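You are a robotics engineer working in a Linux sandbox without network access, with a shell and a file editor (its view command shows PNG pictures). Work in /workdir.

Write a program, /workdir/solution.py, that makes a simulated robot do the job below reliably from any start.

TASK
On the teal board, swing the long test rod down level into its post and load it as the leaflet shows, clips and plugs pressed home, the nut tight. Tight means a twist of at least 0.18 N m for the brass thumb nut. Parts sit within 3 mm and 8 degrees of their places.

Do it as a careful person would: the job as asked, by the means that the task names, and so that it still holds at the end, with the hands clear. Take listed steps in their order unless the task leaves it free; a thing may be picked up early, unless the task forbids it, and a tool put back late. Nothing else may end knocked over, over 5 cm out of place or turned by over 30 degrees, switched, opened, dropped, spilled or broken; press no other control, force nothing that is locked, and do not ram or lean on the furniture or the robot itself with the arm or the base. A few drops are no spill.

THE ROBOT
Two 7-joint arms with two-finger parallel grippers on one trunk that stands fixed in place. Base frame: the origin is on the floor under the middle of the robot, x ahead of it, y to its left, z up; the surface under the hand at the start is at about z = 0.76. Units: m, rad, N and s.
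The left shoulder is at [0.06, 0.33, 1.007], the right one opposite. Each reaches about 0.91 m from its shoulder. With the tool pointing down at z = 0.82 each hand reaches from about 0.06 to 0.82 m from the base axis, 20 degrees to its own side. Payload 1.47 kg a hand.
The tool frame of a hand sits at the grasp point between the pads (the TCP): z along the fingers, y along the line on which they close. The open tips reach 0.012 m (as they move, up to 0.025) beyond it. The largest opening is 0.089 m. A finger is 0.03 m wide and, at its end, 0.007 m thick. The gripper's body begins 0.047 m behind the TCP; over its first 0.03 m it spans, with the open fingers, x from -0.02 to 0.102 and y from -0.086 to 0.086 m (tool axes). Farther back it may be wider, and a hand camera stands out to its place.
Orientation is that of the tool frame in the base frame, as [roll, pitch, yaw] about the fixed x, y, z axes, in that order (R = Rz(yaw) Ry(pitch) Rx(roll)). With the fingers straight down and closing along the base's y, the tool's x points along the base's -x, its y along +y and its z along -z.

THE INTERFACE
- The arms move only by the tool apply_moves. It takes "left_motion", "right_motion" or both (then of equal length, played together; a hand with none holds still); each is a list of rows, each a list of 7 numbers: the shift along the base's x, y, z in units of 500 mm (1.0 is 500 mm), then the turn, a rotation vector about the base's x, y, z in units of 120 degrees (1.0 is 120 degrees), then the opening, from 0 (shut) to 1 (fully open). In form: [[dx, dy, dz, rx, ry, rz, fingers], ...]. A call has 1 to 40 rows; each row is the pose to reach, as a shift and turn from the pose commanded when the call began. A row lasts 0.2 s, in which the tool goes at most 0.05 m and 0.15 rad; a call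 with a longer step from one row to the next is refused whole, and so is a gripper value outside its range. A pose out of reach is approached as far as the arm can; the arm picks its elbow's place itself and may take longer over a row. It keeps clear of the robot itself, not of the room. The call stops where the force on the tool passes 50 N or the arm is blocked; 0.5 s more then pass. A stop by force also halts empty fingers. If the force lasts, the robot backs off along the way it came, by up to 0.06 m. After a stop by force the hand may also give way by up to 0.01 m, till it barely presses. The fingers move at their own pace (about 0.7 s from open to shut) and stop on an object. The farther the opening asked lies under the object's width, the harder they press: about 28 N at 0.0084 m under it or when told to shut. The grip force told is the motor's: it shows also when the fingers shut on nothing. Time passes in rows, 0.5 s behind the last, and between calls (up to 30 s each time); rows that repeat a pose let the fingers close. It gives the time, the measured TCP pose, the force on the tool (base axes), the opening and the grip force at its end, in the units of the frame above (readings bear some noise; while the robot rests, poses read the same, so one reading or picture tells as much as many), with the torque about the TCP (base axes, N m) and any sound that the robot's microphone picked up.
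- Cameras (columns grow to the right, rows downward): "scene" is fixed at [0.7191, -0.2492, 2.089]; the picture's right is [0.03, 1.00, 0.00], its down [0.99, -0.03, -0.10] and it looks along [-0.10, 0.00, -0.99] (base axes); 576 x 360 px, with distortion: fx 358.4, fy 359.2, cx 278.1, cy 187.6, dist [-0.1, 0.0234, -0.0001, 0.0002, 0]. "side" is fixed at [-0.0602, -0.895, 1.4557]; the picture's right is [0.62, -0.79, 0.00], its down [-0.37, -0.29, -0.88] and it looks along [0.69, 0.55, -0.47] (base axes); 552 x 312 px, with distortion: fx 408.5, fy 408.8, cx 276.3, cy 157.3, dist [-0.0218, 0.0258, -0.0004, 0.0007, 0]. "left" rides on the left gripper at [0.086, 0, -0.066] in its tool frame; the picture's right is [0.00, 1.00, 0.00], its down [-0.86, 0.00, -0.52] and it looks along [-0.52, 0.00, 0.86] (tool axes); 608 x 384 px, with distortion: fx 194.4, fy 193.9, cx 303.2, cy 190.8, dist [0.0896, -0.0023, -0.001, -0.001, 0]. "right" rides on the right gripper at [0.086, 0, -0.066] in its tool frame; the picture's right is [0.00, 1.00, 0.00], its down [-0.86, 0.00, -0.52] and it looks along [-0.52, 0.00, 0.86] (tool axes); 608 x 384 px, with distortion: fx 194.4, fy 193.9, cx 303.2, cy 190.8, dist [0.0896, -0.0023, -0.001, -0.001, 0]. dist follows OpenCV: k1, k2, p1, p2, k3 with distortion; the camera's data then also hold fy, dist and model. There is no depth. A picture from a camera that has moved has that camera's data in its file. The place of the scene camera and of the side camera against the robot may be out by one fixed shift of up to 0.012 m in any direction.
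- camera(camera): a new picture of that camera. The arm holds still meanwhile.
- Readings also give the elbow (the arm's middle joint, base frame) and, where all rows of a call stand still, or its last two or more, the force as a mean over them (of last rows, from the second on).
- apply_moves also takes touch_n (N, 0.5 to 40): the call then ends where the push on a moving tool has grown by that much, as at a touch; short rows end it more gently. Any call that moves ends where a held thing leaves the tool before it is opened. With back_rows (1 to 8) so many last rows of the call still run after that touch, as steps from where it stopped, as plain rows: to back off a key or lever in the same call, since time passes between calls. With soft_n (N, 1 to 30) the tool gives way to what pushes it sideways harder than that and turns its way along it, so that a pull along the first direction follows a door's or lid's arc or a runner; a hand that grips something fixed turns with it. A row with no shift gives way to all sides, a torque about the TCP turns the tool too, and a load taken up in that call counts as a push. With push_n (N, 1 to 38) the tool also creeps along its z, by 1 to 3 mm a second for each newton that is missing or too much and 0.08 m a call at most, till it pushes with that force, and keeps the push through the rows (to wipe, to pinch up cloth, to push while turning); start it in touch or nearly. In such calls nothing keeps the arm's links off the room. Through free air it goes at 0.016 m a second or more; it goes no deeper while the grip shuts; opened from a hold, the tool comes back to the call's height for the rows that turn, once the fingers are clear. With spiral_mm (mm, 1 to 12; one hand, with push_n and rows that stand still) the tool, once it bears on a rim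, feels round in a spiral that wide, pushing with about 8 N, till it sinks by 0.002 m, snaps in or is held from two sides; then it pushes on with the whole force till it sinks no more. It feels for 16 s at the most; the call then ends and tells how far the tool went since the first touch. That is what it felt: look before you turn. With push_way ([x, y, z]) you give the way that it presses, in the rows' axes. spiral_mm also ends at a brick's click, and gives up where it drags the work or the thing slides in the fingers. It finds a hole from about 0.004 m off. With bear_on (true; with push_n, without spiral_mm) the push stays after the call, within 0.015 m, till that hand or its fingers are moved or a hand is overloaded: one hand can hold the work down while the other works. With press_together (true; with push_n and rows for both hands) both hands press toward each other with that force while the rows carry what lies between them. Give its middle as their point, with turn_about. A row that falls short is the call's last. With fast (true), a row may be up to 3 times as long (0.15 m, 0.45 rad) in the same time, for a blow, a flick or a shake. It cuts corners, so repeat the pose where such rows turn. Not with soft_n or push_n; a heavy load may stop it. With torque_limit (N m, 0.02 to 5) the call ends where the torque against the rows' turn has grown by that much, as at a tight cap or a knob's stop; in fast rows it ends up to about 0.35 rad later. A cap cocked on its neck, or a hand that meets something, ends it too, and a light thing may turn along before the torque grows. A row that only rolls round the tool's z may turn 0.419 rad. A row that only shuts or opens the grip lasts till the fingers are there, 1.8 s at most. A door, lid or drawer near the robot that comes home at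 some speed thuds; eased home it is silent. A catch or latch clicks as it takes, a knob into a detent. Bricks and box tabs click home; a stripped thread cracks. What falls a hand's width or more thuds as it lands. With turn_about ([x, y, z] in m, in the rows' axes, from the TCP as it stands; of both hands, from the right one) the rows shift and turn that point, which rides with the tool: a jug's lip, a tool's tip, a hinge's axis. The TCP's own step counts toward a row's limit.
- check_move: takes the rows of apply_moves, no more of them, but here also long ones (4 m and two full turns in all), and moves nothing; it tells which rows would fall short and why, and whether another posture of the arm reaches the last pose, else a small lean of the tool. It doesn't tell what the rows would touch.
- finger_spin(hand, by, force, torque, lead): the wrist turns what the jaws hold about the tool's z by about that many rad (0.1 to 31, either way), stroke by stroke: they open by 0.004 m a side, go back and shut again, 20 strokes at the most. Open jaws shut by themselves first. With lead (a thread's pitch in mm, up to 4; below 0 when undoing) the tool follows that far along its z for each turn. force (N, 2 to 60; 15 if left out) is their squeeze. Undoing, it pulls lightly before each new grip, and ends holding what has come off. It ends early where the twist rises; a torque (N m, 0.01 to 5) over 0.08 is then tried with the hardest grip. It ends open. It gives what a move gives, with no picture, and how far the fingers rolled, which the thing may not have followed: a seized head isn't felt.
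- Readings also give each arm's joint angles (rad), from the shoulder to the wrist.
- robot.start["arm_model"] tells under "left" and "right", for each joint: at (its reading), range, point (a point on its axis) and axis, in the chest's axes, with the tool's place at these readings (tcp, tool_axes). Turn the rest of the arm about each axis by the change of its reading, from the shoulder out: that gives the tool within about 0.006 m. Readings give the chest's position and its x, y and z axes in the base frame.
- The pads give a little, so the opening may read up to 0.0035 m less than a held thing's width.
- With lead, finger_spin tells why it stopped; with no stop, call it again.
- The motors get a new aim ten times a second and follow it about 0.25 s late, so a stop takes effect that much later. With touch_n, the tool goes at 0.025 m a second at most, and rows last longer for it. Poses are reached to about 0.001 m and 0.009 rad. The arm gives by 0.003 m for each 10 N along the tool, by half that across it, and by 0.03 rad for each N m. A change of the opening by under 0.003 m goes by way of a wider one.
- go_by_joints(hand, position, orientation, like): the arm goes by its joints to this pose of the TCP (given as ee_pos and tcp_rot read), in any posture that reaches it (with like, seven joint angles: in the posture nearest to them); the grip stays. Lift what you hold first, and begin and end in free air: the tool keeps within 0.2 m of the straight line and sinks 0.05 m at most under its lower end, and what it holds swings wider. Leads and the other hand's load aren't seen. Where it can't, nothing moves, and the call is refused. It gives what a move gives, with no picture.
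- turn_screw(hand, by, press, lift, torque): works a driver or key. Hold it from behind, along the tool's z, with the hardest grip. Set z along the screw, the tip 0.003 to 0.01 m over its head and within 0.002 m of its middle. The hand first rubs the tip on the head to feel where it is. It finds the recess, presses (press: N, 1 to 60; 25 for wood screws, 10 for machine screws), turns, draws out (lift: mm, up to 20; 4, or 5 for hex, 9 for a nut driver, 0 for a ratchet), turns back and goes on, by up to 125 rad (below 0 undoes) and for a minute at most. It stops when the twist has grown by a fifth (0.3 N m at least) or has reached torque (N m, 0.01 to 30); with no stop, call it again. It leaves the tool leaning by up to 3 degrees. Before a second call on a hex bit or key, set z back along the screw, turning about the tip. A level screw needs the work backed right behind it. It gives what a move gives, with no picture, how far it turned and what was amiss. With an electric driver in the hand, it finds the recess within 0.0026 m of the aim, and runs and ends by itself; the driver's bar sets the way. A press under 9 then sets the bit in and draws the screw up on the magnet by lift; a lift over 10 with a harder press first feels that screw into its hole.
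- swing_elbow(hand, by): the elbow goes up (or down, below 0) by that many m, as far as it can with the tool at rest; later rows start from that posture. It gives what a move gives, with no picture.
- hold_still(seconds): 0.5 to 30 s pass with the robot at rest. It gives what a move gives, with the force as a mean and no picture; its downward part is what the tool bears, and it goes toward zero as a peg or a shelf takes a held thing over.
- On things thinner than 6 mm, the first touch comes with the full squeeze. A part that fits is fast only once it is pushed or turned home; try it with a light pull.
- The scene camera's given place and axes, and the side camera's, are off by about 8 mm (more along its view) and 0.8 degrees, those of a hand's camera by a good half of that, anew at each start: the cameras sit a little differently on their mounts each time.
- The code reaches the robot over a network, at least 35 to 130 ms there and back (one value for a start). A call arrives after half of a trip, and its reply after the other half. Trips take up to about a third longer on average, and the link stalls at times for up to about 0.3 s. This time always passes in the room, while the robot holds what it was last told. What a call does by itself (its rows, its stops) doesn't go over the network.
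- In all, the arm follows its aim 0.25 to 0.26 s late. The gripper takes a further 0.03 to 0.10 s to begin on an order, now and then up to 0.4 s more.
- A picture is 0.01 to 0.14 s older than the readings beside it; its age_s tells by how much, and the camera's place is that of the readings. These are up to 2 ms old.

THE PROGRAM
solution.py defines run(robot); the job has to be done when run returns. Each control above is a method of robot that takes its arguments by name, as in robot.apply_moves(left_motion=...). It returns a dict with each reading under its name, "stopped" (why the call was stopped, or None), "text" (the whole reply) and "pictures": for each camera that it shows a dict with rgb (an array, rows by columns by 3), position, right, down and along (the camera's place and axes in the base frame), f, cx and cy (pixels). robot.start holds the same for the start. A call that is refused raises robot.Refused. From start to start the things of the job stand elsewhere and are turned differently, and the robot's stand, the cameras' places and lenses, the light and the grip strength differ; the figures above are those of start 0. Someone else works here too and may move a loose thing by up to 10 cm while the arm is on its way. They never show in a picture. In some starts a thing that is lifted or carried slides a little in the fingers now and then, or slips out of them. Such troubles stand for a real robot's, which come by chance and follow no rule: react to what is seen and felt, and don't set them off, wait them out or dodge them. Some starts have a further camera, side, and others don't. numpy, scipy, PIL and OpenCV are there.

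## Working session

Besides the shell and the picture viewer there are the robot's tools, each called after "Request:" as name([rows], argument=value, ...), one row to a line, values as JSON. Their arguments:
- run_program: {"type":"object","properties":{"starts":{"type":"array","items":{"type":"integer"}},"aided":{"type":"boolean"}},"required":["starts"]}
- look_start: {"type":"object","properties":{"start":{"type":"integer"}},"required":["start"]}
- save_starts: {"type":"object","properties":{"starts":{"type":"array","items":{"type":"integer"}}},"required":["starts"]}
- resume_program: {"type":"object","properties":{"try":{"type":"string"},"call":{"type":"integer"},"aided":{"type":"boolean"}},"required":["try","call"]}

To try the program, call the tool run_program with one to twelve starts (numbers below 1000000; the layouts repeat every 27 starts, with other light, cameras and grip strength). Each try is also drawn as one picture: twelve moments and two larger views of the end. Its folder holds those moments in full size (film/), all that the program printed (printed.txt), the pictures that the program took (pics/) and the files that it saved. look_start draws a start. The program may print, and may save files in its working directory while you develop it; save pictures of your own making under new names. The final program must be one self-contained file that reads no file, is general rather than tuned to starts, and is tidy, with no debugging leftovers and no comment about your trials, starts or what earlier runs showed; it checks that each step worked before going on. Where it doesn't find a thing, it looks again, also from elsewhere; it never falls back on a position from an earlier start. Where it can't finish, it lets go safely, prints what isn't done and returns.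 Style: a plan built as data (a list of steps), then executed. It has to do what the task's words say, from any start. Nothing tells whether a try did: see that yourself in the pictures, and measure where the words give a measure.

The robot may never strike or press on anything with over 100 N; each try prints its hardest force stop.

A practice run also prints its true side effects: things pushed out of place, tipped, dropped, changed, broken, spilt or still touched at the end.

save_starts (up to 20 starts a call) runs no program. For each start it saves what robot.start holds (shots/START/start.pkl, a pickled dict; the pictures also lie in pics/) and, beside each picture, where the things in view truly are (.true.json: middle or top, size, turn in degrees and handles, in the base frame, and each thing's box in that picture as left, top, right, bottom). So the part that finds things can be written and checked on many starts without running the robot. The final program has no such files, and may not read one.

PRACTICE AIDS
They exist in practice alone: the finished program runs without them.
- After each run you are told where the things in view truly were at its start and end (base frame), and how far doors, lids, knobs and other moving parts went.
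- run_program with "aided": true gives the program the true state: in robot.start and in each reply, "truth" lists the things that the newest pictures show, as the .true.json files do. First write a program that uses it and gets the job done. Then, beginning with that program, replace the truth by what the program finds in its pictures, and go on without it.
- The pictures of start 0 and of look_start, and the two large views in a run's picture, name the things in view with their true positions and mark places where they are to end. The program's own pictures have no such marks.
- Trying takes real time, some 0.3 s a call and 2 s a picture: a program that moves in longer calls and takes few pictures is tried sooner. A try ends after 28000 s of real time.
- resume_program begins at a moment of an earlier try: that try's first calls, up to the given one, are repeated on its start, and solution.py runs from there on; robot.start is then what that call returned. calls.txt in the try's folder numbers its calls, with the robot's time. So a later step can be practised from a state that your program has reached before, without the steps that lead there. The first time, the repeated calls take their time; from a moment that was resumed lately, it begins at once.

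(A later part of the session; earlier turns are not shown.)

```bash
cd /workdir; cat dev/s8_grasp.py
```

```text
# ---------------------------------------------------------------- choosing grasps

FINGER_PLAY = 5 * MM
STAGING = [(-88, 0), (-88, 40), (-88, -40), (-88, 140), (-88, -140), (0, 270), (-15, -270), (95, 270)]
ROOM_WANTED = np.repeat([1.2, 2, 3, 4, 5], [2, 2, 4, 2, 7]) * MM


class Grasp:
    """The tool's pose in a part's frame, the width between the pads, and how poor a hold it is.

    Grasps of one kind differ only by the part's symmetry. In a rough one the part may turn as the fingers shut.
    """

    def __init__(self, tool, width, cost, kind, rough=False):
        self.tool, self.width, self.cost, self.kind, self.rough = tool, width, cost, kind, rough


@functools.lru_cache(None)
def grasps(part):
    found = []
    for heading, width, half, heights in part.holds:
        width, reach = width * MM, tip_reach(width * MM)
        patch = np.array([(u, 0, z - np.mean(heights)) for u in np.linspace(-half, half, 7)
                          for z in np.linspace(*heights, 15)]) * MM
        leans = np.arange(-180, 180, 15 if part.is_round else 7.5)
        for lean, across, depth in itertools.product(leans, (0, -5, 5, -9, 9, -12, 12, -15, 15), (0, 2, 3.5, 5, 7, 10, 14)):
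            tool = attitude(0, lean) @ pose([across * MM, 0, depth * MM - reach])
            x, _, z = apply(inverse(tool), patch).T
            cover = np.mean((np.abs(x) < 14.5 * MM) & (z < reach - 0.5 * MM) & (z > reach - 36 * MM))
            if cover < 0.3:
                continue
            cost = 3 * (1 - cover) + abs(across) / 10 + abs(depth - 7) / 30
            for flip in (0, 180):
                placed = pose([0, 0, np.mean(heights) * MM]) @ turn(Z, heading + flip) @ tool
                found.append(Grasp(placed, width, cost, (0 if part.is_round else heading + flip, lean, across, depth)))
    palm = hand_boxes(0)[10:]
    free = {g.kind: None for g in found}
    for g in found:
        if free[g.kind] is None:
            free[g.kind] = gaps(g.tool @ palm, part.solids, 0.01).min() > 3 * MM
    return [g for g in found if free[g.kind]]


def rough_grasps(part, T, boxes):
    """Pinches across a part as it lies, from all sides, bred so that they hold much of it and leave the hand room."""
    cube = np.array(list(itertools.product(np.linspace(-1, 1, 7), repeat=3)))
    sizes, bulk = np.abs(np.linalg.det(part.solids)), apply(T, part.bulk)
    points = np.concatenate([apply(T @ B, cube) for B in part.solids]) - bulk
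    shares = np.repeat(sizes / sizes.sum() / len(cube), len(cube))

    def pinch(yaw, lean, roll, across, tip):
        R = attitude(yaw, lean) @ turn(X, roll)
        x, y, z = (points @ R[:3, :3] - [across, 0, tip]).T
        swept, held = (np.abs(x) < 0.017) & (z < MM), (np.abs(x) < 0.014) & (z < -0.0015)
        if shares[held].sum() < 0.1 or np.ptp(y[held]) < np.ptp(y[swept]) - 0.003 or z.min() < -0.06 or abs(lean) > 75:
            return None
        width = np.ptp(y[swept])
        tool = inverse(T) @ shifted(R, bulk) @ pose([across, y[swept].min() + width / 2, tip - tip_reach(width)])
        cost = -1.5 * np.log(shares[held].sum()) + 40 * width + abs(roll) / 15
        return Grasp(tool, np.ceil(width / 0.002) * 0.002, cost, (yaw, lean, roll, across, tip), True)

    rng, found, best = np.random.default_rng(0), [], {}
    trials = rng.uniform([0, -75, -25, -0.02, -0.012], [360, 75, 25, 0.02, 0.014], (5000, 5))
    for spread in np.geomspace(2, 0.4, 16):
        brood = [grasp for grasp in itertools.starmap(pinch, trials) if grasp]
        for width in {grasp.width for grasp in brood}:
            group = [grasp for grasp in brood if grasp.width == width]
            tools = T @ np.array([grasp.tool for grasp in group])
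            for grasp, crowd in zip(group, crowding(tools, width, boxes, -tools[:, :3, 2], hit=5)):
                side = (grasp.kind[0] % 360 // 30, grasp.kind[1] // 40)
                best[side] = min(best.get(side, (np.inf,)), (grasp.cost + crowd, grasp.kind))
                found += [grasp] if crowd < 5 else []
        parents = np.repeat([kind for _, kind in sorted(best.values())[:24]], 50, axis=0)
        trials = parents + spread * rng.normal(0, [5, 5, 5, 0.002, 0.002], parents.shape)
    return found


def rod_grips(angle):
    """Tool poses in the rod's frame that keep clear of its cross pins, each with the angle down to which it can be held."""
    def grip(along, yaw, lean):
        back = tip_reach(ROD_WIDTH) + 0.008 * abs(np.sin(np.radians(lean)))
        return pose([0, along * MM, -0.006]) @ attitude(yaw, lean) @ pose([0, 0, -back])
    leans = range(-54, 55, 18) if angle > 2 * OVER_POST else ()
    return [(grip(241, yaw, 0), 0) for yaw in (-90, 90)] + [(grip(207, yaw, lean), OVER_POST) for yaw in (-90, 90) for lean in leans]


def lean_cost(rise):
    """The cost of a tool's lean, from the upward part of its z axis."""
    return (np.degrees(np.arccos(np.clip(-rise, -1, 1))) / 45) ** 2


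def crowding(tools, width, boxes, ways, play=FINGER_PLAY, hit=np.inf):
    """For each tool pose, the cost of what stands near the hand as it comes in along the ways; over `hit` where it would hit."""
    tools = np.reshape(tools, (-1, 4, 4))
    shut, wide = hand_boxes(width), hand_boxes(width + 2 * play)
    spare = np.full((len(tools), len(shut)), 0.02)
    for hand, back in [(shut, 0.0), (wide, 0.0), (wide, 0.02), (wide, 0.05)]:
        live = spare.min(1) > 0
        moved = tools[live].copy()
        moved[:, :3, 3] += back * (np.broadcast_to(ways, (len(tools), 3)))[live]
        spare[live] = np.minimum(spare[live], room(moved[:, None] @ hand, boxes, 0.013) - ROOM_WANTED)
        spare[~live] -= 0.003
    cost = np.clip(1 - spare[:, 2:].min(1) / 0.008, 0, 1) + 0.3 * np.clip(1 - spare[:, :2].min(1) / 0.002, 0, 1)
    return np.where(spare.min(1) > 0, cost, hit - spare.min(1) / MM)


def strain(arm, tool, way, boxes):
    """The cost of the arm's posture at a tool pose and a little way back from it; inf if it has none."""
    cost = 0.0
    for T in (tool, shifted(tool, 0.06 * way)):
        q = arm.chain.posture(T)
        if q is None or gaps(arm.chain.link_boxes(q), boxes).min() < 0.01:
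            return np.inf
        cost = max(cost, 3 * max(0.0, 0.35 - arm.chain.slack(q)) + max(0.0, q[3] - 2.5) * 2)
    return cost + sum(2.5 for T in arm.failures if (np.array(apart(T, tool)) < [0.065, 20]).all())


class Carry:
    """A way to move a part: which arm, which grasp, and the pose in which it is set down."""

    def __init__(self, cost, arm, grasp, goal):
        self.cost, self.arm, self.grasp, self.goal = cost, arm, grasp, goal


def plan_carry(arms, part, start, goals, boxes, limit, options=None):
    """The cheapest carry of a part from its pose to any one of the goal poses, or None if all cost more than the limit."""
    options = grasps(part) if options is None else options
    if not options:
        return None
    tools = np.array([g.tool for g in options])
    goals = np.array(goals)
    rise_first, rise_last = tools[:, :3, 2] @ start[2, :3], (np.unique(goals[:, 2, :3].round(3), axis=0) @ tools[:, :3, 2].T).min(0)
    base = np.array([g.cost for g in options]) + 0.5 * lean_cost(rise_first) + lean_cost(rise_last)
    order = np.argsort(base, kind="stable")
    order = order[np.maximum(rise_first, rise_last)[order] < -0.2]
    best, endings = Carry(limit, None, None, None), {}

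    def ending(arm, grasp):
        key = (arm.side, grasp.kind)
        if key not in endings:
            if grasp.kind not in endings:
                ends = goals @ grasp.tool
                ends = ends[ends[:, 2, 2] < max(-0.2, ends[:, 2, 2].min() + 1e-3)]
                endings[grasp.kind] = ends, crowding(ends, grasp.width, boxes, Z) + lean_cost(ends[:, 2, 2])
            ends, costs = endings[grasp.kind]
            natural = ends[:, :2, 0] @ unit(ends[0, :2, 3] - arm.chain.points[0, :2])
            costs = costs + 0.2 * (1 - natural)
            endings[key] = (np.inf, None)
            for i in np.argsort(costs):
                if costs[i] < endings[key][0]:
                    endings[key] = min(endings[key], (costs[i] + strain(arm, ends[i], Z, boxes), ends[i]), key=lambda e: e[0])
        return endings[key]

    for first in range(0, len(order), 60):
        batch = order[first:first + 60]
        if base[batch[0]] >= best.cost:
            break
        for width in {options[i].width for i in batch}:
            group = [i for i in batch if options[i].width == width]
            picks = start @ tools[group]
            for i, pick, crowd in zip(group, picks, crowding(picks, width, boxes, -picks[:, :3, 2])):
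                for arm in arms if base[i] + crowd < best.cost else ():
                    cost, end = ending(arm, options[i])
                    cost += options[i].cost + 0.5 * lean_cost(pick[2, 2]) + crowd
                    cost += 0.5 * np.linalg.norm(pick[:2, 3] - arm.chain.points[0, :2])
                    if cost < best.cost:
                        cost += strain(arm, pick, -pick[:3, 2], boxes)
                    if cost < best.cost:
                        best = Carry(cost, arm, options[i], end @ inverse(options[i].tool))
    return best if best.arm else None


def free_spots(board, boxes):
    """The two places on the board that have most room for putting a part down."""
    places = [apply(board, [x * MM, y * MM, BOARD_TOP]) for x, y in STAGING]
    free = [gaps([pose(p + 0.04 * Z, np.eye(3) * [1e-3, 1e-3, 0.032])], boxes, 0.07).min() for p in places]
    return [places[i] for i in np.argsort(np.negative(free), kind="stable")[:2]]


def put_down(part, board, spot, rests):
    """Poses in which a part lies on a spot in one of the rests, at every 30 degrees of yaw."""
    poses = [pose(spot) @ turn(Z, yaw) @ T @ pose(-part.middle) for T in rests
             for yaw in range(0, 30 if part.is_round and abs(T[2, 2]) > 0.99 else 180 if T[2, 2] > 0.99 else 360, 30)]
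    return resting(part, board, np.array(poses))


def alike(part, poses):
    """All the poses that differ from these only by the part's symmetry."""
    return (np.reshape(poses, (-1, 1, 4, 4)) @ part.turns).reshape(-1, 4, 4)


def plan_move(arms, part, start, board, boxes):
    """The first carry on a part's way to its seat (None if no hand can get a hold), and whether it ends there."""
    seats = alike(part, shifted(board @ part.seat, part.proud * Z))
    direct = plan_carry(arms, part, start, seats, boxes, 9.0)
    if direct and direct.cost < 4.5:
        return direct, True
    best, total = direct, direct.cost + 1 if direct else 16.0
    rests = part.rests + (UPRIGHT if start[2, 2] > 0.999 and part.rests[0] is not UPRIGHT[0] else [])
    spots = free_spots(board, boxes)
    for spot, rest in itertools.product(spots, rests):
        stops = put_down(part, board, spot, [rest])
        if plan_carry(arms, part, start, alike(part, stops), boxes, total - 1.5) is None:
            continue
        for stop in stops:
            onward = plan_carry(arms, part, stop, seats, boxes, min(9.0, total - 1.2))
            first = onward and plan_carry(arms, part, start, alike(part, stop), boxes, total - onward.cost)
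            if first:
                best, total = first, first.cost + onward.cost
        if best is not direct:
            break
    spot = max(spots, key=lambda p: np.linalg.norm(p - start[:3, 3]))
    as_found = put_down(part, board, spot, [pose(R=start[:3, :3])])
    best = best or plan_carry(arms, part, start, alike(part, put_down(part, board, spot, rests)), boxes, 12.0)
    best = best or plan_carry(arms, part, start, alike(part, as_found), boxes, 12.0)
    best = best or plan_carry(arms, part, start, alike(part, as_found), boxes, 12.0, rough_grasps(part, start, boxes))
    return best, best is not None and best is direct


def costs_to(source, costs):
    """For each cell of a grid, the cost of the cheapest chain of neighbouring cells to the source cell."""
    total = np.full(costs.shape, np.inf)
    total[source] = 0
    for _ in range(2 * sum(costs.shape)):
        total = np.minimum(total, costs + ndimage.minimum_filter(total, footprint=ndimage.generate_binary_structure(3, 1)))
    return total


def downhill(total, cell):
    """The cells from one of them to the source of costs_to."""
    chain = [cell]
    while total[chain[-1]] > 0:
        near = np.clip(chain[-1] + np.int32([X, Y, Z, -X, -Y, -Z]), 0, np.subtract(total.shape, 1))
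        chain.append(min(map(tuple, near), key=total.__getitem__))
    return chain


def fall_risk(board, points):
    """How bad it would be if a part fell from each point: worse from high up, by the table's edge and in cramped places."""
    x, y, _ = np.moveaxis(apply(inverse(board), points), -1, 0)
    cramped = ramp(x, -0.03, 0.03) * ramp(np.abs(y + 0.04), 0.23, 0.18) + ramp(x, 0.11, 0.16)
    return (np.abs(points[..., 2] - ground(board, points)) + 0.02) * (1 + 4 * ramp(x, -0.09, -0.16) + 2 * cramped)


def free_shifts(arm, T, q, shifts, mine, boxes):
    """By which of the shifts a tool pose stays within the arm's reach, with room for the forearm and for the hand's boxes."""
    nodes, which = np.unique(np.round(shifts / 0.045) * 0.045, axis=0, return_inverse=True)
    found = [arm.chain.track([shifted(T, node)], q) for node in nodes]
    solids = np.array([np.r_[T @ mine, shifted(arm.chain.link_boxes((there or [q])[0])[:2], -node)] for there, node in zip(found, nodes)])
    solids, reached = solids[which.ravel()], np.array([bool(there) for there in found])[which.ravel()]
    solids[..., :3, 3] += shifts[:, None]
    return reached & (room(solids, boxes, MARGIN).min(1) > 0.9 * MARGIN)


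def low_ways(arm, board, swept, postures, boxes):
    """Paths with the ends and the turn of a swept one, on which the held part stays low over open ground; the best first.

    The hand keeps its first attitude up to a place with room to turn, and its last one from there on.
    """
    first, last, load = swept[0], swept[-1], apply(arm.hold.T, arm.hold.part.middle)
    yaw = sum(offset(A, B)[5] for A, B in zip(swept, swept[1:]))
    tilt = rotvec(rotation(-yaw * Z) @ last[:3, :3] @ first[:3, :3].T)
    turning = np.array([pose(R=rotation(share * yaw * Z) @ rotation(share * tilt) @ first[:3, :3]) @ pose(-load)
                        for share in np.linspace(0, 1, int((abs(yaw) + np.linalg.norm(tilt)) / 0.12) + 2)])
    mine = np.concatenate([hand_boxes(arm.opening), arm.hold.T @ arm.hold.part.solids])
    ends = np.array([apply(T, load) for T in (first, last)])
    span = np.abs(ends[1] - ends[0])
    size = np.where(span > 0.01, span / np.maximum(np.round(span / LOADED_STEP), 1), LOADED_STEP)
    low, high = np.minimum(ends.min(0) - 0.07, [board[0, 3] - 0.12, 1, 0]), ends.max(0) + [0.03, 0.07, 0.1]
    low[2] = TABLE + 0.02
    axes = [a + d * np.arange(np.ceil((lo - a) / d), (hi - a) / d) for a, d, lo, hi in zip(ends[0], size, low, high)]
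    grid = np.stack(np.meshgrid(*axes, indexing="ij"), -1)
    risk, fields = fall_risk(board, grid), []
    for T, q, end in zip((first, last), postures, ends):
        free = free_shifts(arm, T, q, grid.reshape(-1, 3) - end, mine, boxes).reshape(risk.shape)
        fields.append(costs_to(tuple(np.argmin(np.abs(axis - c)) for axis, c in zip(axes, end)), np.where(free, risk, np.inf)))
    total = fields[0] + fields[1] + len(turning) * risk
    for _ in range(1500):
        cell = np.unravel_index(np.argmin(total), total.shape)
        if total[cell] == np.inf:
            return
        total[cell], turned = np.inf, shifted(turning, grid[cell])
        if all(room(turned[::stride, None] @ mine, boxes, MARGIN).min() > 0.9 * MARGIN for stride in (5, 1)):
            there, onward = ([shifted(T, grid[c]) for c in downhill(field, cell)[1:-1]] for field, T in zip(fields, turning[[0, -1]]))
            yield [first, *there[::-1], *turned, *onward, last]
            total[np.linalg.norm(grid - grid[cell], axis=-1) < 0.06] = np.inf


def low_route(arm, board, start, end, boxes):
    """A low path between two (tool pose, posture) pairs; by way of an upright hand where the wrist can't turn directly."""
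    def leg(a, b):
        ways = low_ways(arm, board, arm.sweep(*a, *b)[0], (a[1], b[1]), boxes)
        return next((path for path in itertools.islice(ways, 12) if arm.passable(path, a[1], boxes)), None)

    path = leg(start, end)
    if path:
        return path
    between = np.clip(apply(inverse(board), (start[0][:3, 3] + end[0][:3, 3]) / 2)[1], -0.2, 0.2)
    stops = [board @ pose([-0.07, between, BOARD_TOP + 0.1]) @ attitude(yaw) for yaw in range(0, 360, 30)]
    stops = [(T, q) for T, q in zip(stops, map(arm.chain.posture, stops)) if q is not None and arm.clearance(T, q, boxes) > MARGIN]
    for stop in sorted(stops, key=lambda stop: sum((stop[1][6] + stop[1][4] - q[6] - q[4]) ** 2 for _, q in (start, end)))[:3]:
        first = leg(start, stop)
        last = first and leg(stop, end)
        if last:
            return first + last[1:]
    return None


def choose(arms, options, width, boxes, play=FINGER_PLAY):
    """Of options (cost, tool poses to pass through), the one that suits an arm best: (arm, tool poses)."""
    best = (np.inf, None, None)
    for cost, tools in sorted(options, key=lambda option: option[0]):
        if cost >= best[0]:
            break
        tools = np.array(tools)
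        cost += crowding(tools, width, boxes, -tools[:, :3, 2], play).max()
        for arm in arms if cost < best[0] else ():
            total = cost + max(strain(arm, T, -T[:3, 2], boxes) for T in tools)
            total += 0.5 * np.linalg.norm(tools[0, :2, 3] - arm.chain.points[0, :2]) + 0.3 * arm.parked
            if total < best[0] and (np.abs(np.diff([arm.chain.posture(T) for T in tools], axis=0)) < 0.8).all():
                best = (total, arm, tools)
    if best[1] is None:
        raise Trouble("no arm can get there")
    return best[1:]
```

```bash
cd /workdir; cat dev/s1_geo.py dev/s2_arm.py
```

```text
import contextlib
import functools
import itertools
import re

import cv2
import numpy as np
from scipy import ndimage
from scipy.spatial.transform import Rotation

MM = 0.001
X, Y, Z = np.eye(3)
TABLE, BOARD_TOP = 0.760, 0.772


class Trouble(Exception):
    """A step did not work out; it may be tried again."""


# ---------------------------------------------------------------- poses and boxes

def unit(v):
    v = np.asarray(v, float)
    return v / np.linalg.norm(v, axis=-1, keepdims=True)


def rotation(vector):
    return cv2.Rodrigues(np.asarray(vector, float))[0]


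def rotvec(R):
    return Rotation.from_matrix(R[:3, :3]).as_rotvec()


def pose(p=(0, 0, 0), R=None):
    T = np.eye(4)
    T[:3, 3] = p
    if R is not None:
        T[:3, :3] = R
    return T


def turn(axis, degrees):
    return pose(R=rotation(np.asarray(axis) * np.radians(degrees)))


def inverse(T):
    return pose(-T[:3, :3].T @ T[:3, 3], T[:3, :3].T)


def apply(T, points):
    return np.asarray(points, float) @ T[:3, :3].T + T[:3, 3]


def shifted(T, by):
    return pose(by) @ T


def nudged(T, twist):
    """T moved by twist[:3] and turned about its own origin by twist[3:], in the parent's axes."""
    return pose(T[:3, 3] + twist[:3], rotation(twist[3:]) @ T[:3, :3])


def offset(A, B):
    """The twist that takes pose A to pose B."""
    return np.r_[B[:3, 3] - A[:3, 3], rotvec(B[:3, :3] @ A[:3, :3].T)]


def apart(A, B):
    """Distance (m) and angle (degrees) between two poses."""
    d = offset(A, B)
    return np.linalg.norm(d[:3]), np.degrees(np.linalg.norm(d[3:]))


def finer(path, step):
    """A path with poses put in between, so that none is more than a step (m) or 0.13 rad from the next."""
    out = list(path[:1])
    for A, B in zip(path, path[1:]):
        d = offset(A, B)
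        count = int(max(np.linalg.norm(d[:3]) / step, np.linalg.norm(d[3:]) / 0.13) - 0.01) + 1
        out += [nudged(A, d * i / count) for i in range(1, count + 1)]
    return out


def axes_from(z, y):
    z = unit(z)
    y = unit(y - z * (z @ y))
    return np.column_stack([np.cross(y, z), y, z])


def attitude(yaw, lean=0.0):
    """Tool pointing down. At yaw 0 the camera is on the robot's side; lean > 0 raises the camera."""
    return turn(Z, yaw) @ turn(Y, lean + 180)


def box(x, y, z, frame=None):
    """A box given by its extents in mm, as a matrix that maps the unit cube onto it."""
    lo, hi = np.sort(np.array([x, y, z], float) * MM).T
    B = pose((lo + hi) / 2, np.diag((hi - lo) / 2))
    return B if frame is None else frame @ B


def beam(a, b, half):
    along = unit(b - a)
    R = axes_from(along, Y if abs(along[1]) < 0.9 else X)
    return pose((a + b) / 2, R * [half, half, np.linalg.norm(b - a) / 2])


def gaps(first, second, within=0.05):
    """Clearance between every pair of boxes (separating axes), capped at `within`."""
    first, second = np.asarray(first), np.asarray(second)
    out = np.full((len(first), len(second)), within)
    middles, halves = ([B[:, :3, 3] for B in (first, second)], [np.abs(B[:, :3, :3]).sum(-1) for B in (first, second)])
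    near = np.ones(out.shape, bool)
    for k in range(3):
        near &= np.abs(middles[0][:, k, None] - middles[1][:, k]) - halves[0][:, k, None] - halves[1][:, k] < within
    i, j = np.nonzero(near)
    if len(i):
        a, b = first[i, :3, :3].swapaxes(1, 2), second[j, :3, :3].swapaxes(1, 2)
        ua, ub = unit(a), unit(b)
        lines = np.concatenate([ua, ub, np.cross(ua[:, :, None], ub[:, None]).reshape(-1, 9, 3)], 1)
        lines /= np.maximum(np.linalg.norm(lines, axis=2, keepdims=True), 1e-6)
        spread = np.abs(lines @ np.concatenate([a, b], 1).swapaxes(1, 2)).sum(2)
        gap = np.abs(lines @ (middles[0][i] - middles[1][j])[..., None])[..., 0] - spread
        out[i, j] = np.minimum(np.where(spread > 1e-5, gap, -1).max(1), within)
    return out


def room(groups, boxes, within):
    """The least clearance of every box in equal groups of boxes, capped at `within`."""
    flat = groups.reshape(-1, 4, 4)
    pieces = [gaps(flat[i:i + 400], boxes, within).min(1) for i in range(0, len(flat), 400)]
    return np.concatenate(pieces + [[]]).reshape(groups.shape[:2])

# ---------------------------------------------------------------- the robot

FULL_OPENING = 0.089
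MARGIN = 0.014
LOADED_STEP = 0.015
CAMERA_MOUNT = pose([0.0865, 0, -0.0658], axes_from([-0.5171, 0, 0.8559], np.array([-0.8559, 0, -0.5171])))


def tip_reach(opening):
    """How far the finger tips reach beyond the TCP; they swing forward as they close."""
    return np.sqrt(0.055 ** 2 - (opening / 2 - 0.009) ** 2) - 0.0299


def hand_boxes(opening):
    """The hand in its tool frame: two finger tips, eight more pieces of the fingers, then body, wrist and camera."""
    w, t = opening / 2 / MM, tip_reach(opening) / MM
    pieces = [(15.5, 0, 7.3, 0, 12), (15.5, 0, 13, 12, 38), (15.5, 0, 18, 38, 50), (15.5, 2, 29, 50, 68),
              (8, 15, 54 - 0.27 * w, 56, 90)]
    fingers = [box((-half, half), (s * (w + inner), s * (w + outer)), (t - far, t - near))
               for half, inner, outer, near, far in pieces for s in (1, -1)]
    return np.array(fingers + [
        box((-22, 30), (-53, 53), (-80, -47)), box((-34, 36), (-53, 53), (-150, -80)),
        box((-38, 38), (-53, 38), (-180, -150)), box((-38, 38), (-38, 38), (-285, -180)),
        box((-56, -28), (-18, 18), (-121, -80)), box((-18, 18), (-13, 13), (-32, -1), CAMERA_MOUNT),
        beam(np.array([0.035, 0, -0.123]), np.array([0.088, 0, -0.089]), 0.006)])


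class Chain:
    """Kinematics of one arm, from the model that the robot gives."""

    def __init__(self, start, side):
        model = start["arm_model"][side]
        chest = pose(start["chest position"], np.array(start["chest axes"]).T)
        self.zero = np.array(model["at"])
        self.low, self.high = np.array(model["range"]).T
        self.points = apply(chest, model["point"])
        self.axes = unit(model["axis"]) @ chest[:3, :3].T
        tool_axes = Rotation.from_matrix(np.array(model["tool_axes"]).T).as_matrix()
        self.tool = chest @ pose(model["tcp"], tool_axes)
        self.column = box((-80, 80), (-80, 80), (-400, 75), pose(self.points[0]))

    def forward(self, q):
        T, points, axes = np.eye(4), np.empty((7, 3)), np.empty((7, 3))
        for i, angle in enumerate(q - self.zero):
            points[i], axes[i] = T[:3, :3] @ self.points[i] + T[:3, 3], T[:3, :3] @ self.axes[i]
            R = rotation(self.axes[i] * angle)
            T = T @ pose(self.points[i] - R @ self.points[i], R)
        return T @ self.tool, points, axes

    def solve(self, goal, q, upright=0.0, rounds=25, endless_roll=False):
        """Joint angles near q that reach the goal, or None; `upright` pulls the elbow to the top."""
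        slack = np.r_[np.zeros(6), 9.0 * endless_roll]
        low, high = self.low - slack, self.high + slack
        for _ in range(rounds):
            T, points, axes = self.forward(q)
            miss = np.r_[goal[:3, 3] - T[:3, 3], 0.3 * cv2.Rodrigues(goal[:3, :3] @ T[:3, :3].T)[0][:, 0]]
            size = np.linalg.norm(miss)
            if size < 5e-4:
                return q
            J = np.vstack([np.cross(axes, T[:3, 3] - points).T, 0.3 * axes.T])
            pull = -upright * min(1.0, size * 20) * q * [0, 0, 1, 0, 0, 0, 0]
            for _ in range(2):
                step = pull + J.T @ np.linalg.solve(J @ J.T + 2e-4 * np.eye(6), miss - J @ pull)
                jammed = ((q <= low + 1e-6) & (step < 0)) | ((q >= high - 1e-6) & (step > 0))
                if not jammed.any():
                    break
                J = J * ~jammed
            q = np.clip(q + step / max(1.0, np.abs(step).max() / 0.5), low, high)
        return None

    def posture(self, goal):
        """The elbow-up posture for a tool pose, or None if there is none well inside the joint ranges."""
        wrist = goal[:3, 3] - 0.247 * goal[:3, 2] - self.points[0]
        if np.linalg.norm(wrist) > 0.74:
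            return None
        q = np.array([np.arctan2(wrist[1], wrist[0]) * self.axes[0, 2], -0.1, 0, 2.0, 0, 1.0, 0])
        T, _, axes = self.forward(q)
        q[6] = rotvec(goal[:3, :3] @ T[:3, :3].T) @ axes[6]
        q = self.solve(goal, q, upright=0.5, rounds=30, endless_roll=True)
        if q is None:
            return None
        q[6] = (q[6] + np.pi) % (2 * np.pi) - np.pi
        return q if self.slack(q) > 0 else None

    def track(self, path, q):
        """The postures that the arm goes through along a path, or None if it comes near the end of its range."""
        postures, least = [], np.minimum(self.margins(q), 0) - 0.1
        for T in path:
            q = self.solve(T, q, upright=0.5)
            if q is None or (self.margins(q) < least).any():
                return None
            postures.append(q)
        return postures

    def margins(self, q):
        """How far (rad) a posture lies inside each bound of the range in which the arm follows rows well."""
        return np.r_[q - self.low - 0.22, self.high - q - 0.22, q[3] - 0.6, q[5] - 0.25, 0.9 - abs(q[2])]

    def slack(self, q):
        return self.margins(q).min()

    def link_boxes(self, q):
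        """The wrist, the forearm's end, which bulges to one side, and the rest of the forearm."""
        _, p, axes = self.forward(q)
        forearm = pose(p[4], axes_from(axes[4] * np.sign(axes[4] @ (p[3] - p[4])), axes[5]))
        return np.array([beam(p[6], p[4], 0.05), box((-50, 50), (-98, 52), (-48, 200), forearm),
                         beam(apply(forearm, 0.2 * Z), p[3], 0.065)])


class Hold:
    """A part in a hand: its pose in the tool's frame, its width between the pads, and whether that pose is only rough."""

    def __init__(self, part, T, width, rough):
        self.part, self.T, self.width, self.rough = part, T, width, rough


class Arm:
    """One arm: its readings, straight moves, and planned travel among obstacles."""

    def __init__(self, robot, side, obstacles):
        self.robot, self.side, self.obstacles = robot, side, obstacles
        self.chain = Chain(robot.start, side)
        self.sign = 1 if side == "left" else -1
        self.home = pose([0.24, 0.46 * self.sign, 1.06]) @ attitude(90 * self.sign)
        self.reply = dict(robot.start, stopped=None)
        self.order = FULL_OPENING
        self.hold = None
        self.trail, self.failures = [], []
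        self.clicks = 0

    def read(self, name):
        return np.array(self.reply[f"{self.side}_{name}"])

    @property
    def tool(self):
        return pose(self.read("ee_pos"), Rotation.from_euler("xyz", self.read("tcp_rot")).as_matrix())

    @property
    def joints(self):
        """The joint angles; of the two sets that give the same shoulder, the one with the upper arm less twisted."""
        q = self.read("joint angles")
        if abs(q[2]) > np.pi / 2:
            q[:3] = q[0] - np.pi * np.sign(q[0]), -q[1], q[2] - np.pi * np.sign(q[2])
        return q

    @property
    def opening(self):
        return float(self.read("opening"))

    @property
    def parked(self):
        return apart(self.tool, self.home)[0] < 0.03

    @property
    def emptied(self):
        """Whether the last move ended with nothing between the fingers."""
        return self.opening < 0.003 or "left the" in (self.reply["stopped"] or "")

    def body(self):
        """Boxes round the whole arm, with room to spare, for the other arm to keep away from."""
        upper_arm = beam(*self.chain.forward(self.joints)[1][[0, 3]], 0.09)
        return np.concatenate([self.tool @ hand_boxes(self.opening), self.chain.link_boxes(self.joints), [upper_arm]])

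    def rows(self, twists, **options):
        """Run rows given as twists from the commanded pose; returns why they stopped, if they did."""
        scale = np.repeat([0.5, np.radians(120)], 3)
        fingers = float(np.clip(self.order / FULL_OPENING, 0, 1))
        rows = [(np.asarray(twist) / scale).tolist() + [fingers] for twist in twists]
        self.reply = self.robot.apply_moves(**{f"{self.side}_motion": rows}, **options)
        self.clicks += bool(re.search("heard:.*(snap|click)", self.reply["text"]))
        return self.reply["stopped"]

    def push(self, force, seconds=0.6, **options):
        """Press straight down."""
        self.rows([np.zeros(6)] * round(seconds / 0.2), push_n=force, push_way=[0, 0, -1], **options)

    def follow(self, path, rest=0, **options):
        """Run a list of closely spaced poses that begins at the present one."""
        while len(path) > 1:
            far = [i for i, T in enumerate(path) if i > 34 or apart(path[0], T)[1] > 150]
            count = far[0] if far else len(path)
            twists = [offset(path[0], T) for T in path[1:count]]
            stopped = self.rows(twists + twists[-1:] * (rest if count == len(path) else 0), **options)
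            if stopped:
                return stopped
            path = path[count - 1:]
        return None

    def straight(self, goal, step=0.04, rest=0, **options):
        return self.follow(finer([self.tool, goal], step), rest, **options)

    def settle(self, goal, within=0.3 * MM):
        """Take out what is left between the measured pose and the goal."""
        for _ in range(4):
            distance, angle = apart(self.tool, goal)
            if distance < within and angle < 0.3:
                break
            self.straight(goal, rest=3)

    def fingers(self, opening):
        self.order = opening
        self.rows([np.zeros(6)] * 3)

    def prepare(self, opening):
        """Open or shut the empty fingers, after leaving any place where they would meet something."""
        if abs(opening - self.order) < MM:
            return
        boxes = self.obstacles(self)
        swept = np.concatenate([hand_boxes(size)[:10] for size in np.linspace(self.opening, opening, 5)])
        if gaps(self.tool @ swept, boxes).min() < 0.008:
            ways = [path for path, _ in self.exits(self.tool, self.joints, boxes, self.way_back())
                    if gaps(path[-1] @ swept, boxes).min() > 0.008]
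            if not ways or self.follow(ways[0], rest=1):
                raise Trouble(f"no room for the {self.side} fingers")
        self.fingers(opening)

    def clearance(self, T, q, boxes):
        """The least gap between the boxes and the hand, with its load, and with its arm if a posture is given."""
        mine = [T @ hand_boxes(self.opening)]
        mine += [T @ self.hold.T @ self.hold.part.solids] if self.hold else []
        mine += [] if q is None else [self.chain.link_boxes(q)]
        return gaps(np.concatenate(mine), boxes).min()

    def sweep(self, A, qa, B, qb):
        """Poses and postures from A to B along a straight line in joint space."""
        ends = [offset(self.chain.forward(q)[0], T) for q, T in ((qa, A), (qb, B))]
        count = max(1, int(max(apart(A, B)[0] / 0.04, apart(A, B)[1] / 8)))
        while True:
            shares = np.linspace(0, 1, count + 1)
            joints = [qa + (qb - qa) * s for s in shares]
            path = [nudged(self.chain.forward(q)[0], ends[0] * (1 - s) + ends[1] * s)
                    for q, s in zip(joints, shares)]
            steps = np.array([apart(a, b) for a, b in zip(path, path[1:])]).max(0) / [0.045, 8.0]
            if steps.max() <= 1:
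                return path, joints
            count = int(count * steps.max()) + 1

    def way_back(self):
        return finer([self.tool, self.trail[-1]], 0.04)[1:] + self.trail[-2::-1] if self.trail else []

    def exits(self, T, q, boxes, trail=()):
        """Ways out of a pose into free air, short ones first, as (path, posture at its end)."""
        here = self.clearance(T, q, boxes)
        ways = [Z, -T[:3, 2], unit(Z - T[:3, 2] - 1.5 * X), unit(0.3 * Z - X), unit(2 * Z + Y), unit(2 * Z - Y), unit(2 * Z + X)]
        stride = 0.008 if self.hold else 0.025
        paths = [[shifted(T, way * stride * i) for i in range(1, 17)] for way in ways] + [list(trail)]
        found = [([T], q)] if here >= MARGIN else []
        for path in paths:
            at = q
            for i, step in enumerate(path, 1):
                at = self.chain.solve(step, at)
                gap = -1 if at is None else self.clearance(step, at, boxes)
                if gap < min(0.6 * MARGIN, here - 0.5 * MM):
                    break
                if (i % 3 == 2 or i == len(path)) and gap >= MARGIN:
                    found.append(([T] + path[:i], at))
        return sorted(found, key=lambda item: len(item[0]))

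    @staticmethod
    def pairs(ways_out, ways_in):
        return sorted(itertools.product(ways_out, ways_in), key=lambda ab: len(ab[0][0]) + len(ab[1][0]))

    def crossing(self, ways_out, ways_in, boxes, tries):
        """The shortest free path made of a way out, a sweep of the joints, and a way in."""
        for (out, qa), (back, qb) in self.pairs(ways_out, ways_in)[:tries]:
            path, joints = self.sweep(out[-1], qa, back[-1], qb)
            checks = list(zip(path, joints)) + [(nudged(a, offset(a, b) / 2), None) for a, b in zip(path, path[1:])]
            shuffled = np.random.default_rng(0).permutation(len(checks))
            if all(self.clearance(*checks[i], boxes) >= MARGIN for i in shuffled):
                return out[:-1] + path + back[-2::-1]
        return None

    def passable(self, path, q, boxes):
        """Whether the arm can follow a path from a posture without meeting anything."""
        postures = self.chain.track(path, q)
        return postures is not None and all(self.clearance(T, q, boxes) > 0.6 * MARGIN for T, q in zip(path, postures))

    def route(self, goal, preferred):
        """A free path to the goal, or None: a preferred one, a direct one, or one by a high pose on the arm's own side."""
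        q_goal = self.chain.posture(goal)
        if q_goal is None:
            return None
        boxes, start = self.obstacles(self), self.tool
        ways_out, ways_in = self.exits(start, self.joints, boxes, self.way_back()), self.exits(goal, q_goal, boxes)
        for (out, qa), (back, qb) in self.pairs(ways_out[:2], ways_in[:2])[::3] if preferred else ():
            path = preferred((out[-1], qa), (back[-1], qb), boxes)
            if path:
                return out[:-1] + path + back[-2::-1]
        path = self.crossing(ways_out, ways_in, boxes, 80)
        for place, yaw in itertools.product([(0.28, 0.22, 1.08), (0.36, 0.38, 1.14), (0.40, 0.1, 1.16)], (120, 200, 60, 270)):
            if path or not ways_out or not ways_in:
                break
            hub = pose(np.multiply(place, [1, self.sign, 1])) @ attitude(yaw * self.sign)
            via = [([hub], self.chain.posture(hub))]
            if via[0][1] is not None:
                first = self.crossing(ways_out, via, boxes, 25)
                last = first and self.crossing(via, ways_in, boxes, 25)
                path = last and first + last[1:]
        return path

    def lift_elbow(self):
        """Bring an elbow that has sunk back to the top, where the routes expect it."""
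        q = self.chain.posture(self.tool)
        sunk = 0 if q is None else self.chain.forward(q)[1][3, 2] - self.chain.forward(self.joints)[1][3, 2]
        if sunk > 0.015:
            self.reply = self.robot.swing_elbow(hand=self.side, by=float(sunk))

    def travel(self, goal, rest=3, preferred=None):
        for _ in range(2):
            path = self.route(goal, preferred)
            if path is None:
                self.failures.append(goal)
                raise Trouble(f"no free way for the {self.side} hand")
            stopped = self.follow(finer(path, LOADED_STEP) if self.hold else path, rest)
            self.trail = path[:1 + int(np.argmin([sum(apart(T, self.tool) * np.array([1, 0.003])) for T in path]))]
            if stopped:
                self.failures += [] if self.hold and self.emptied else [goal]
                raise Trouble(f"the {self.side} hand was stopped on its way: {stopped}")
            self.lift_elbow()
            distance, angle = apart(self.tool, goal)
            if distance < 0.008 and angle < 3:
                return
        self.failures.append(goal)
        raise Trouble(f"the {self.side} hand fell short of its goal")
```

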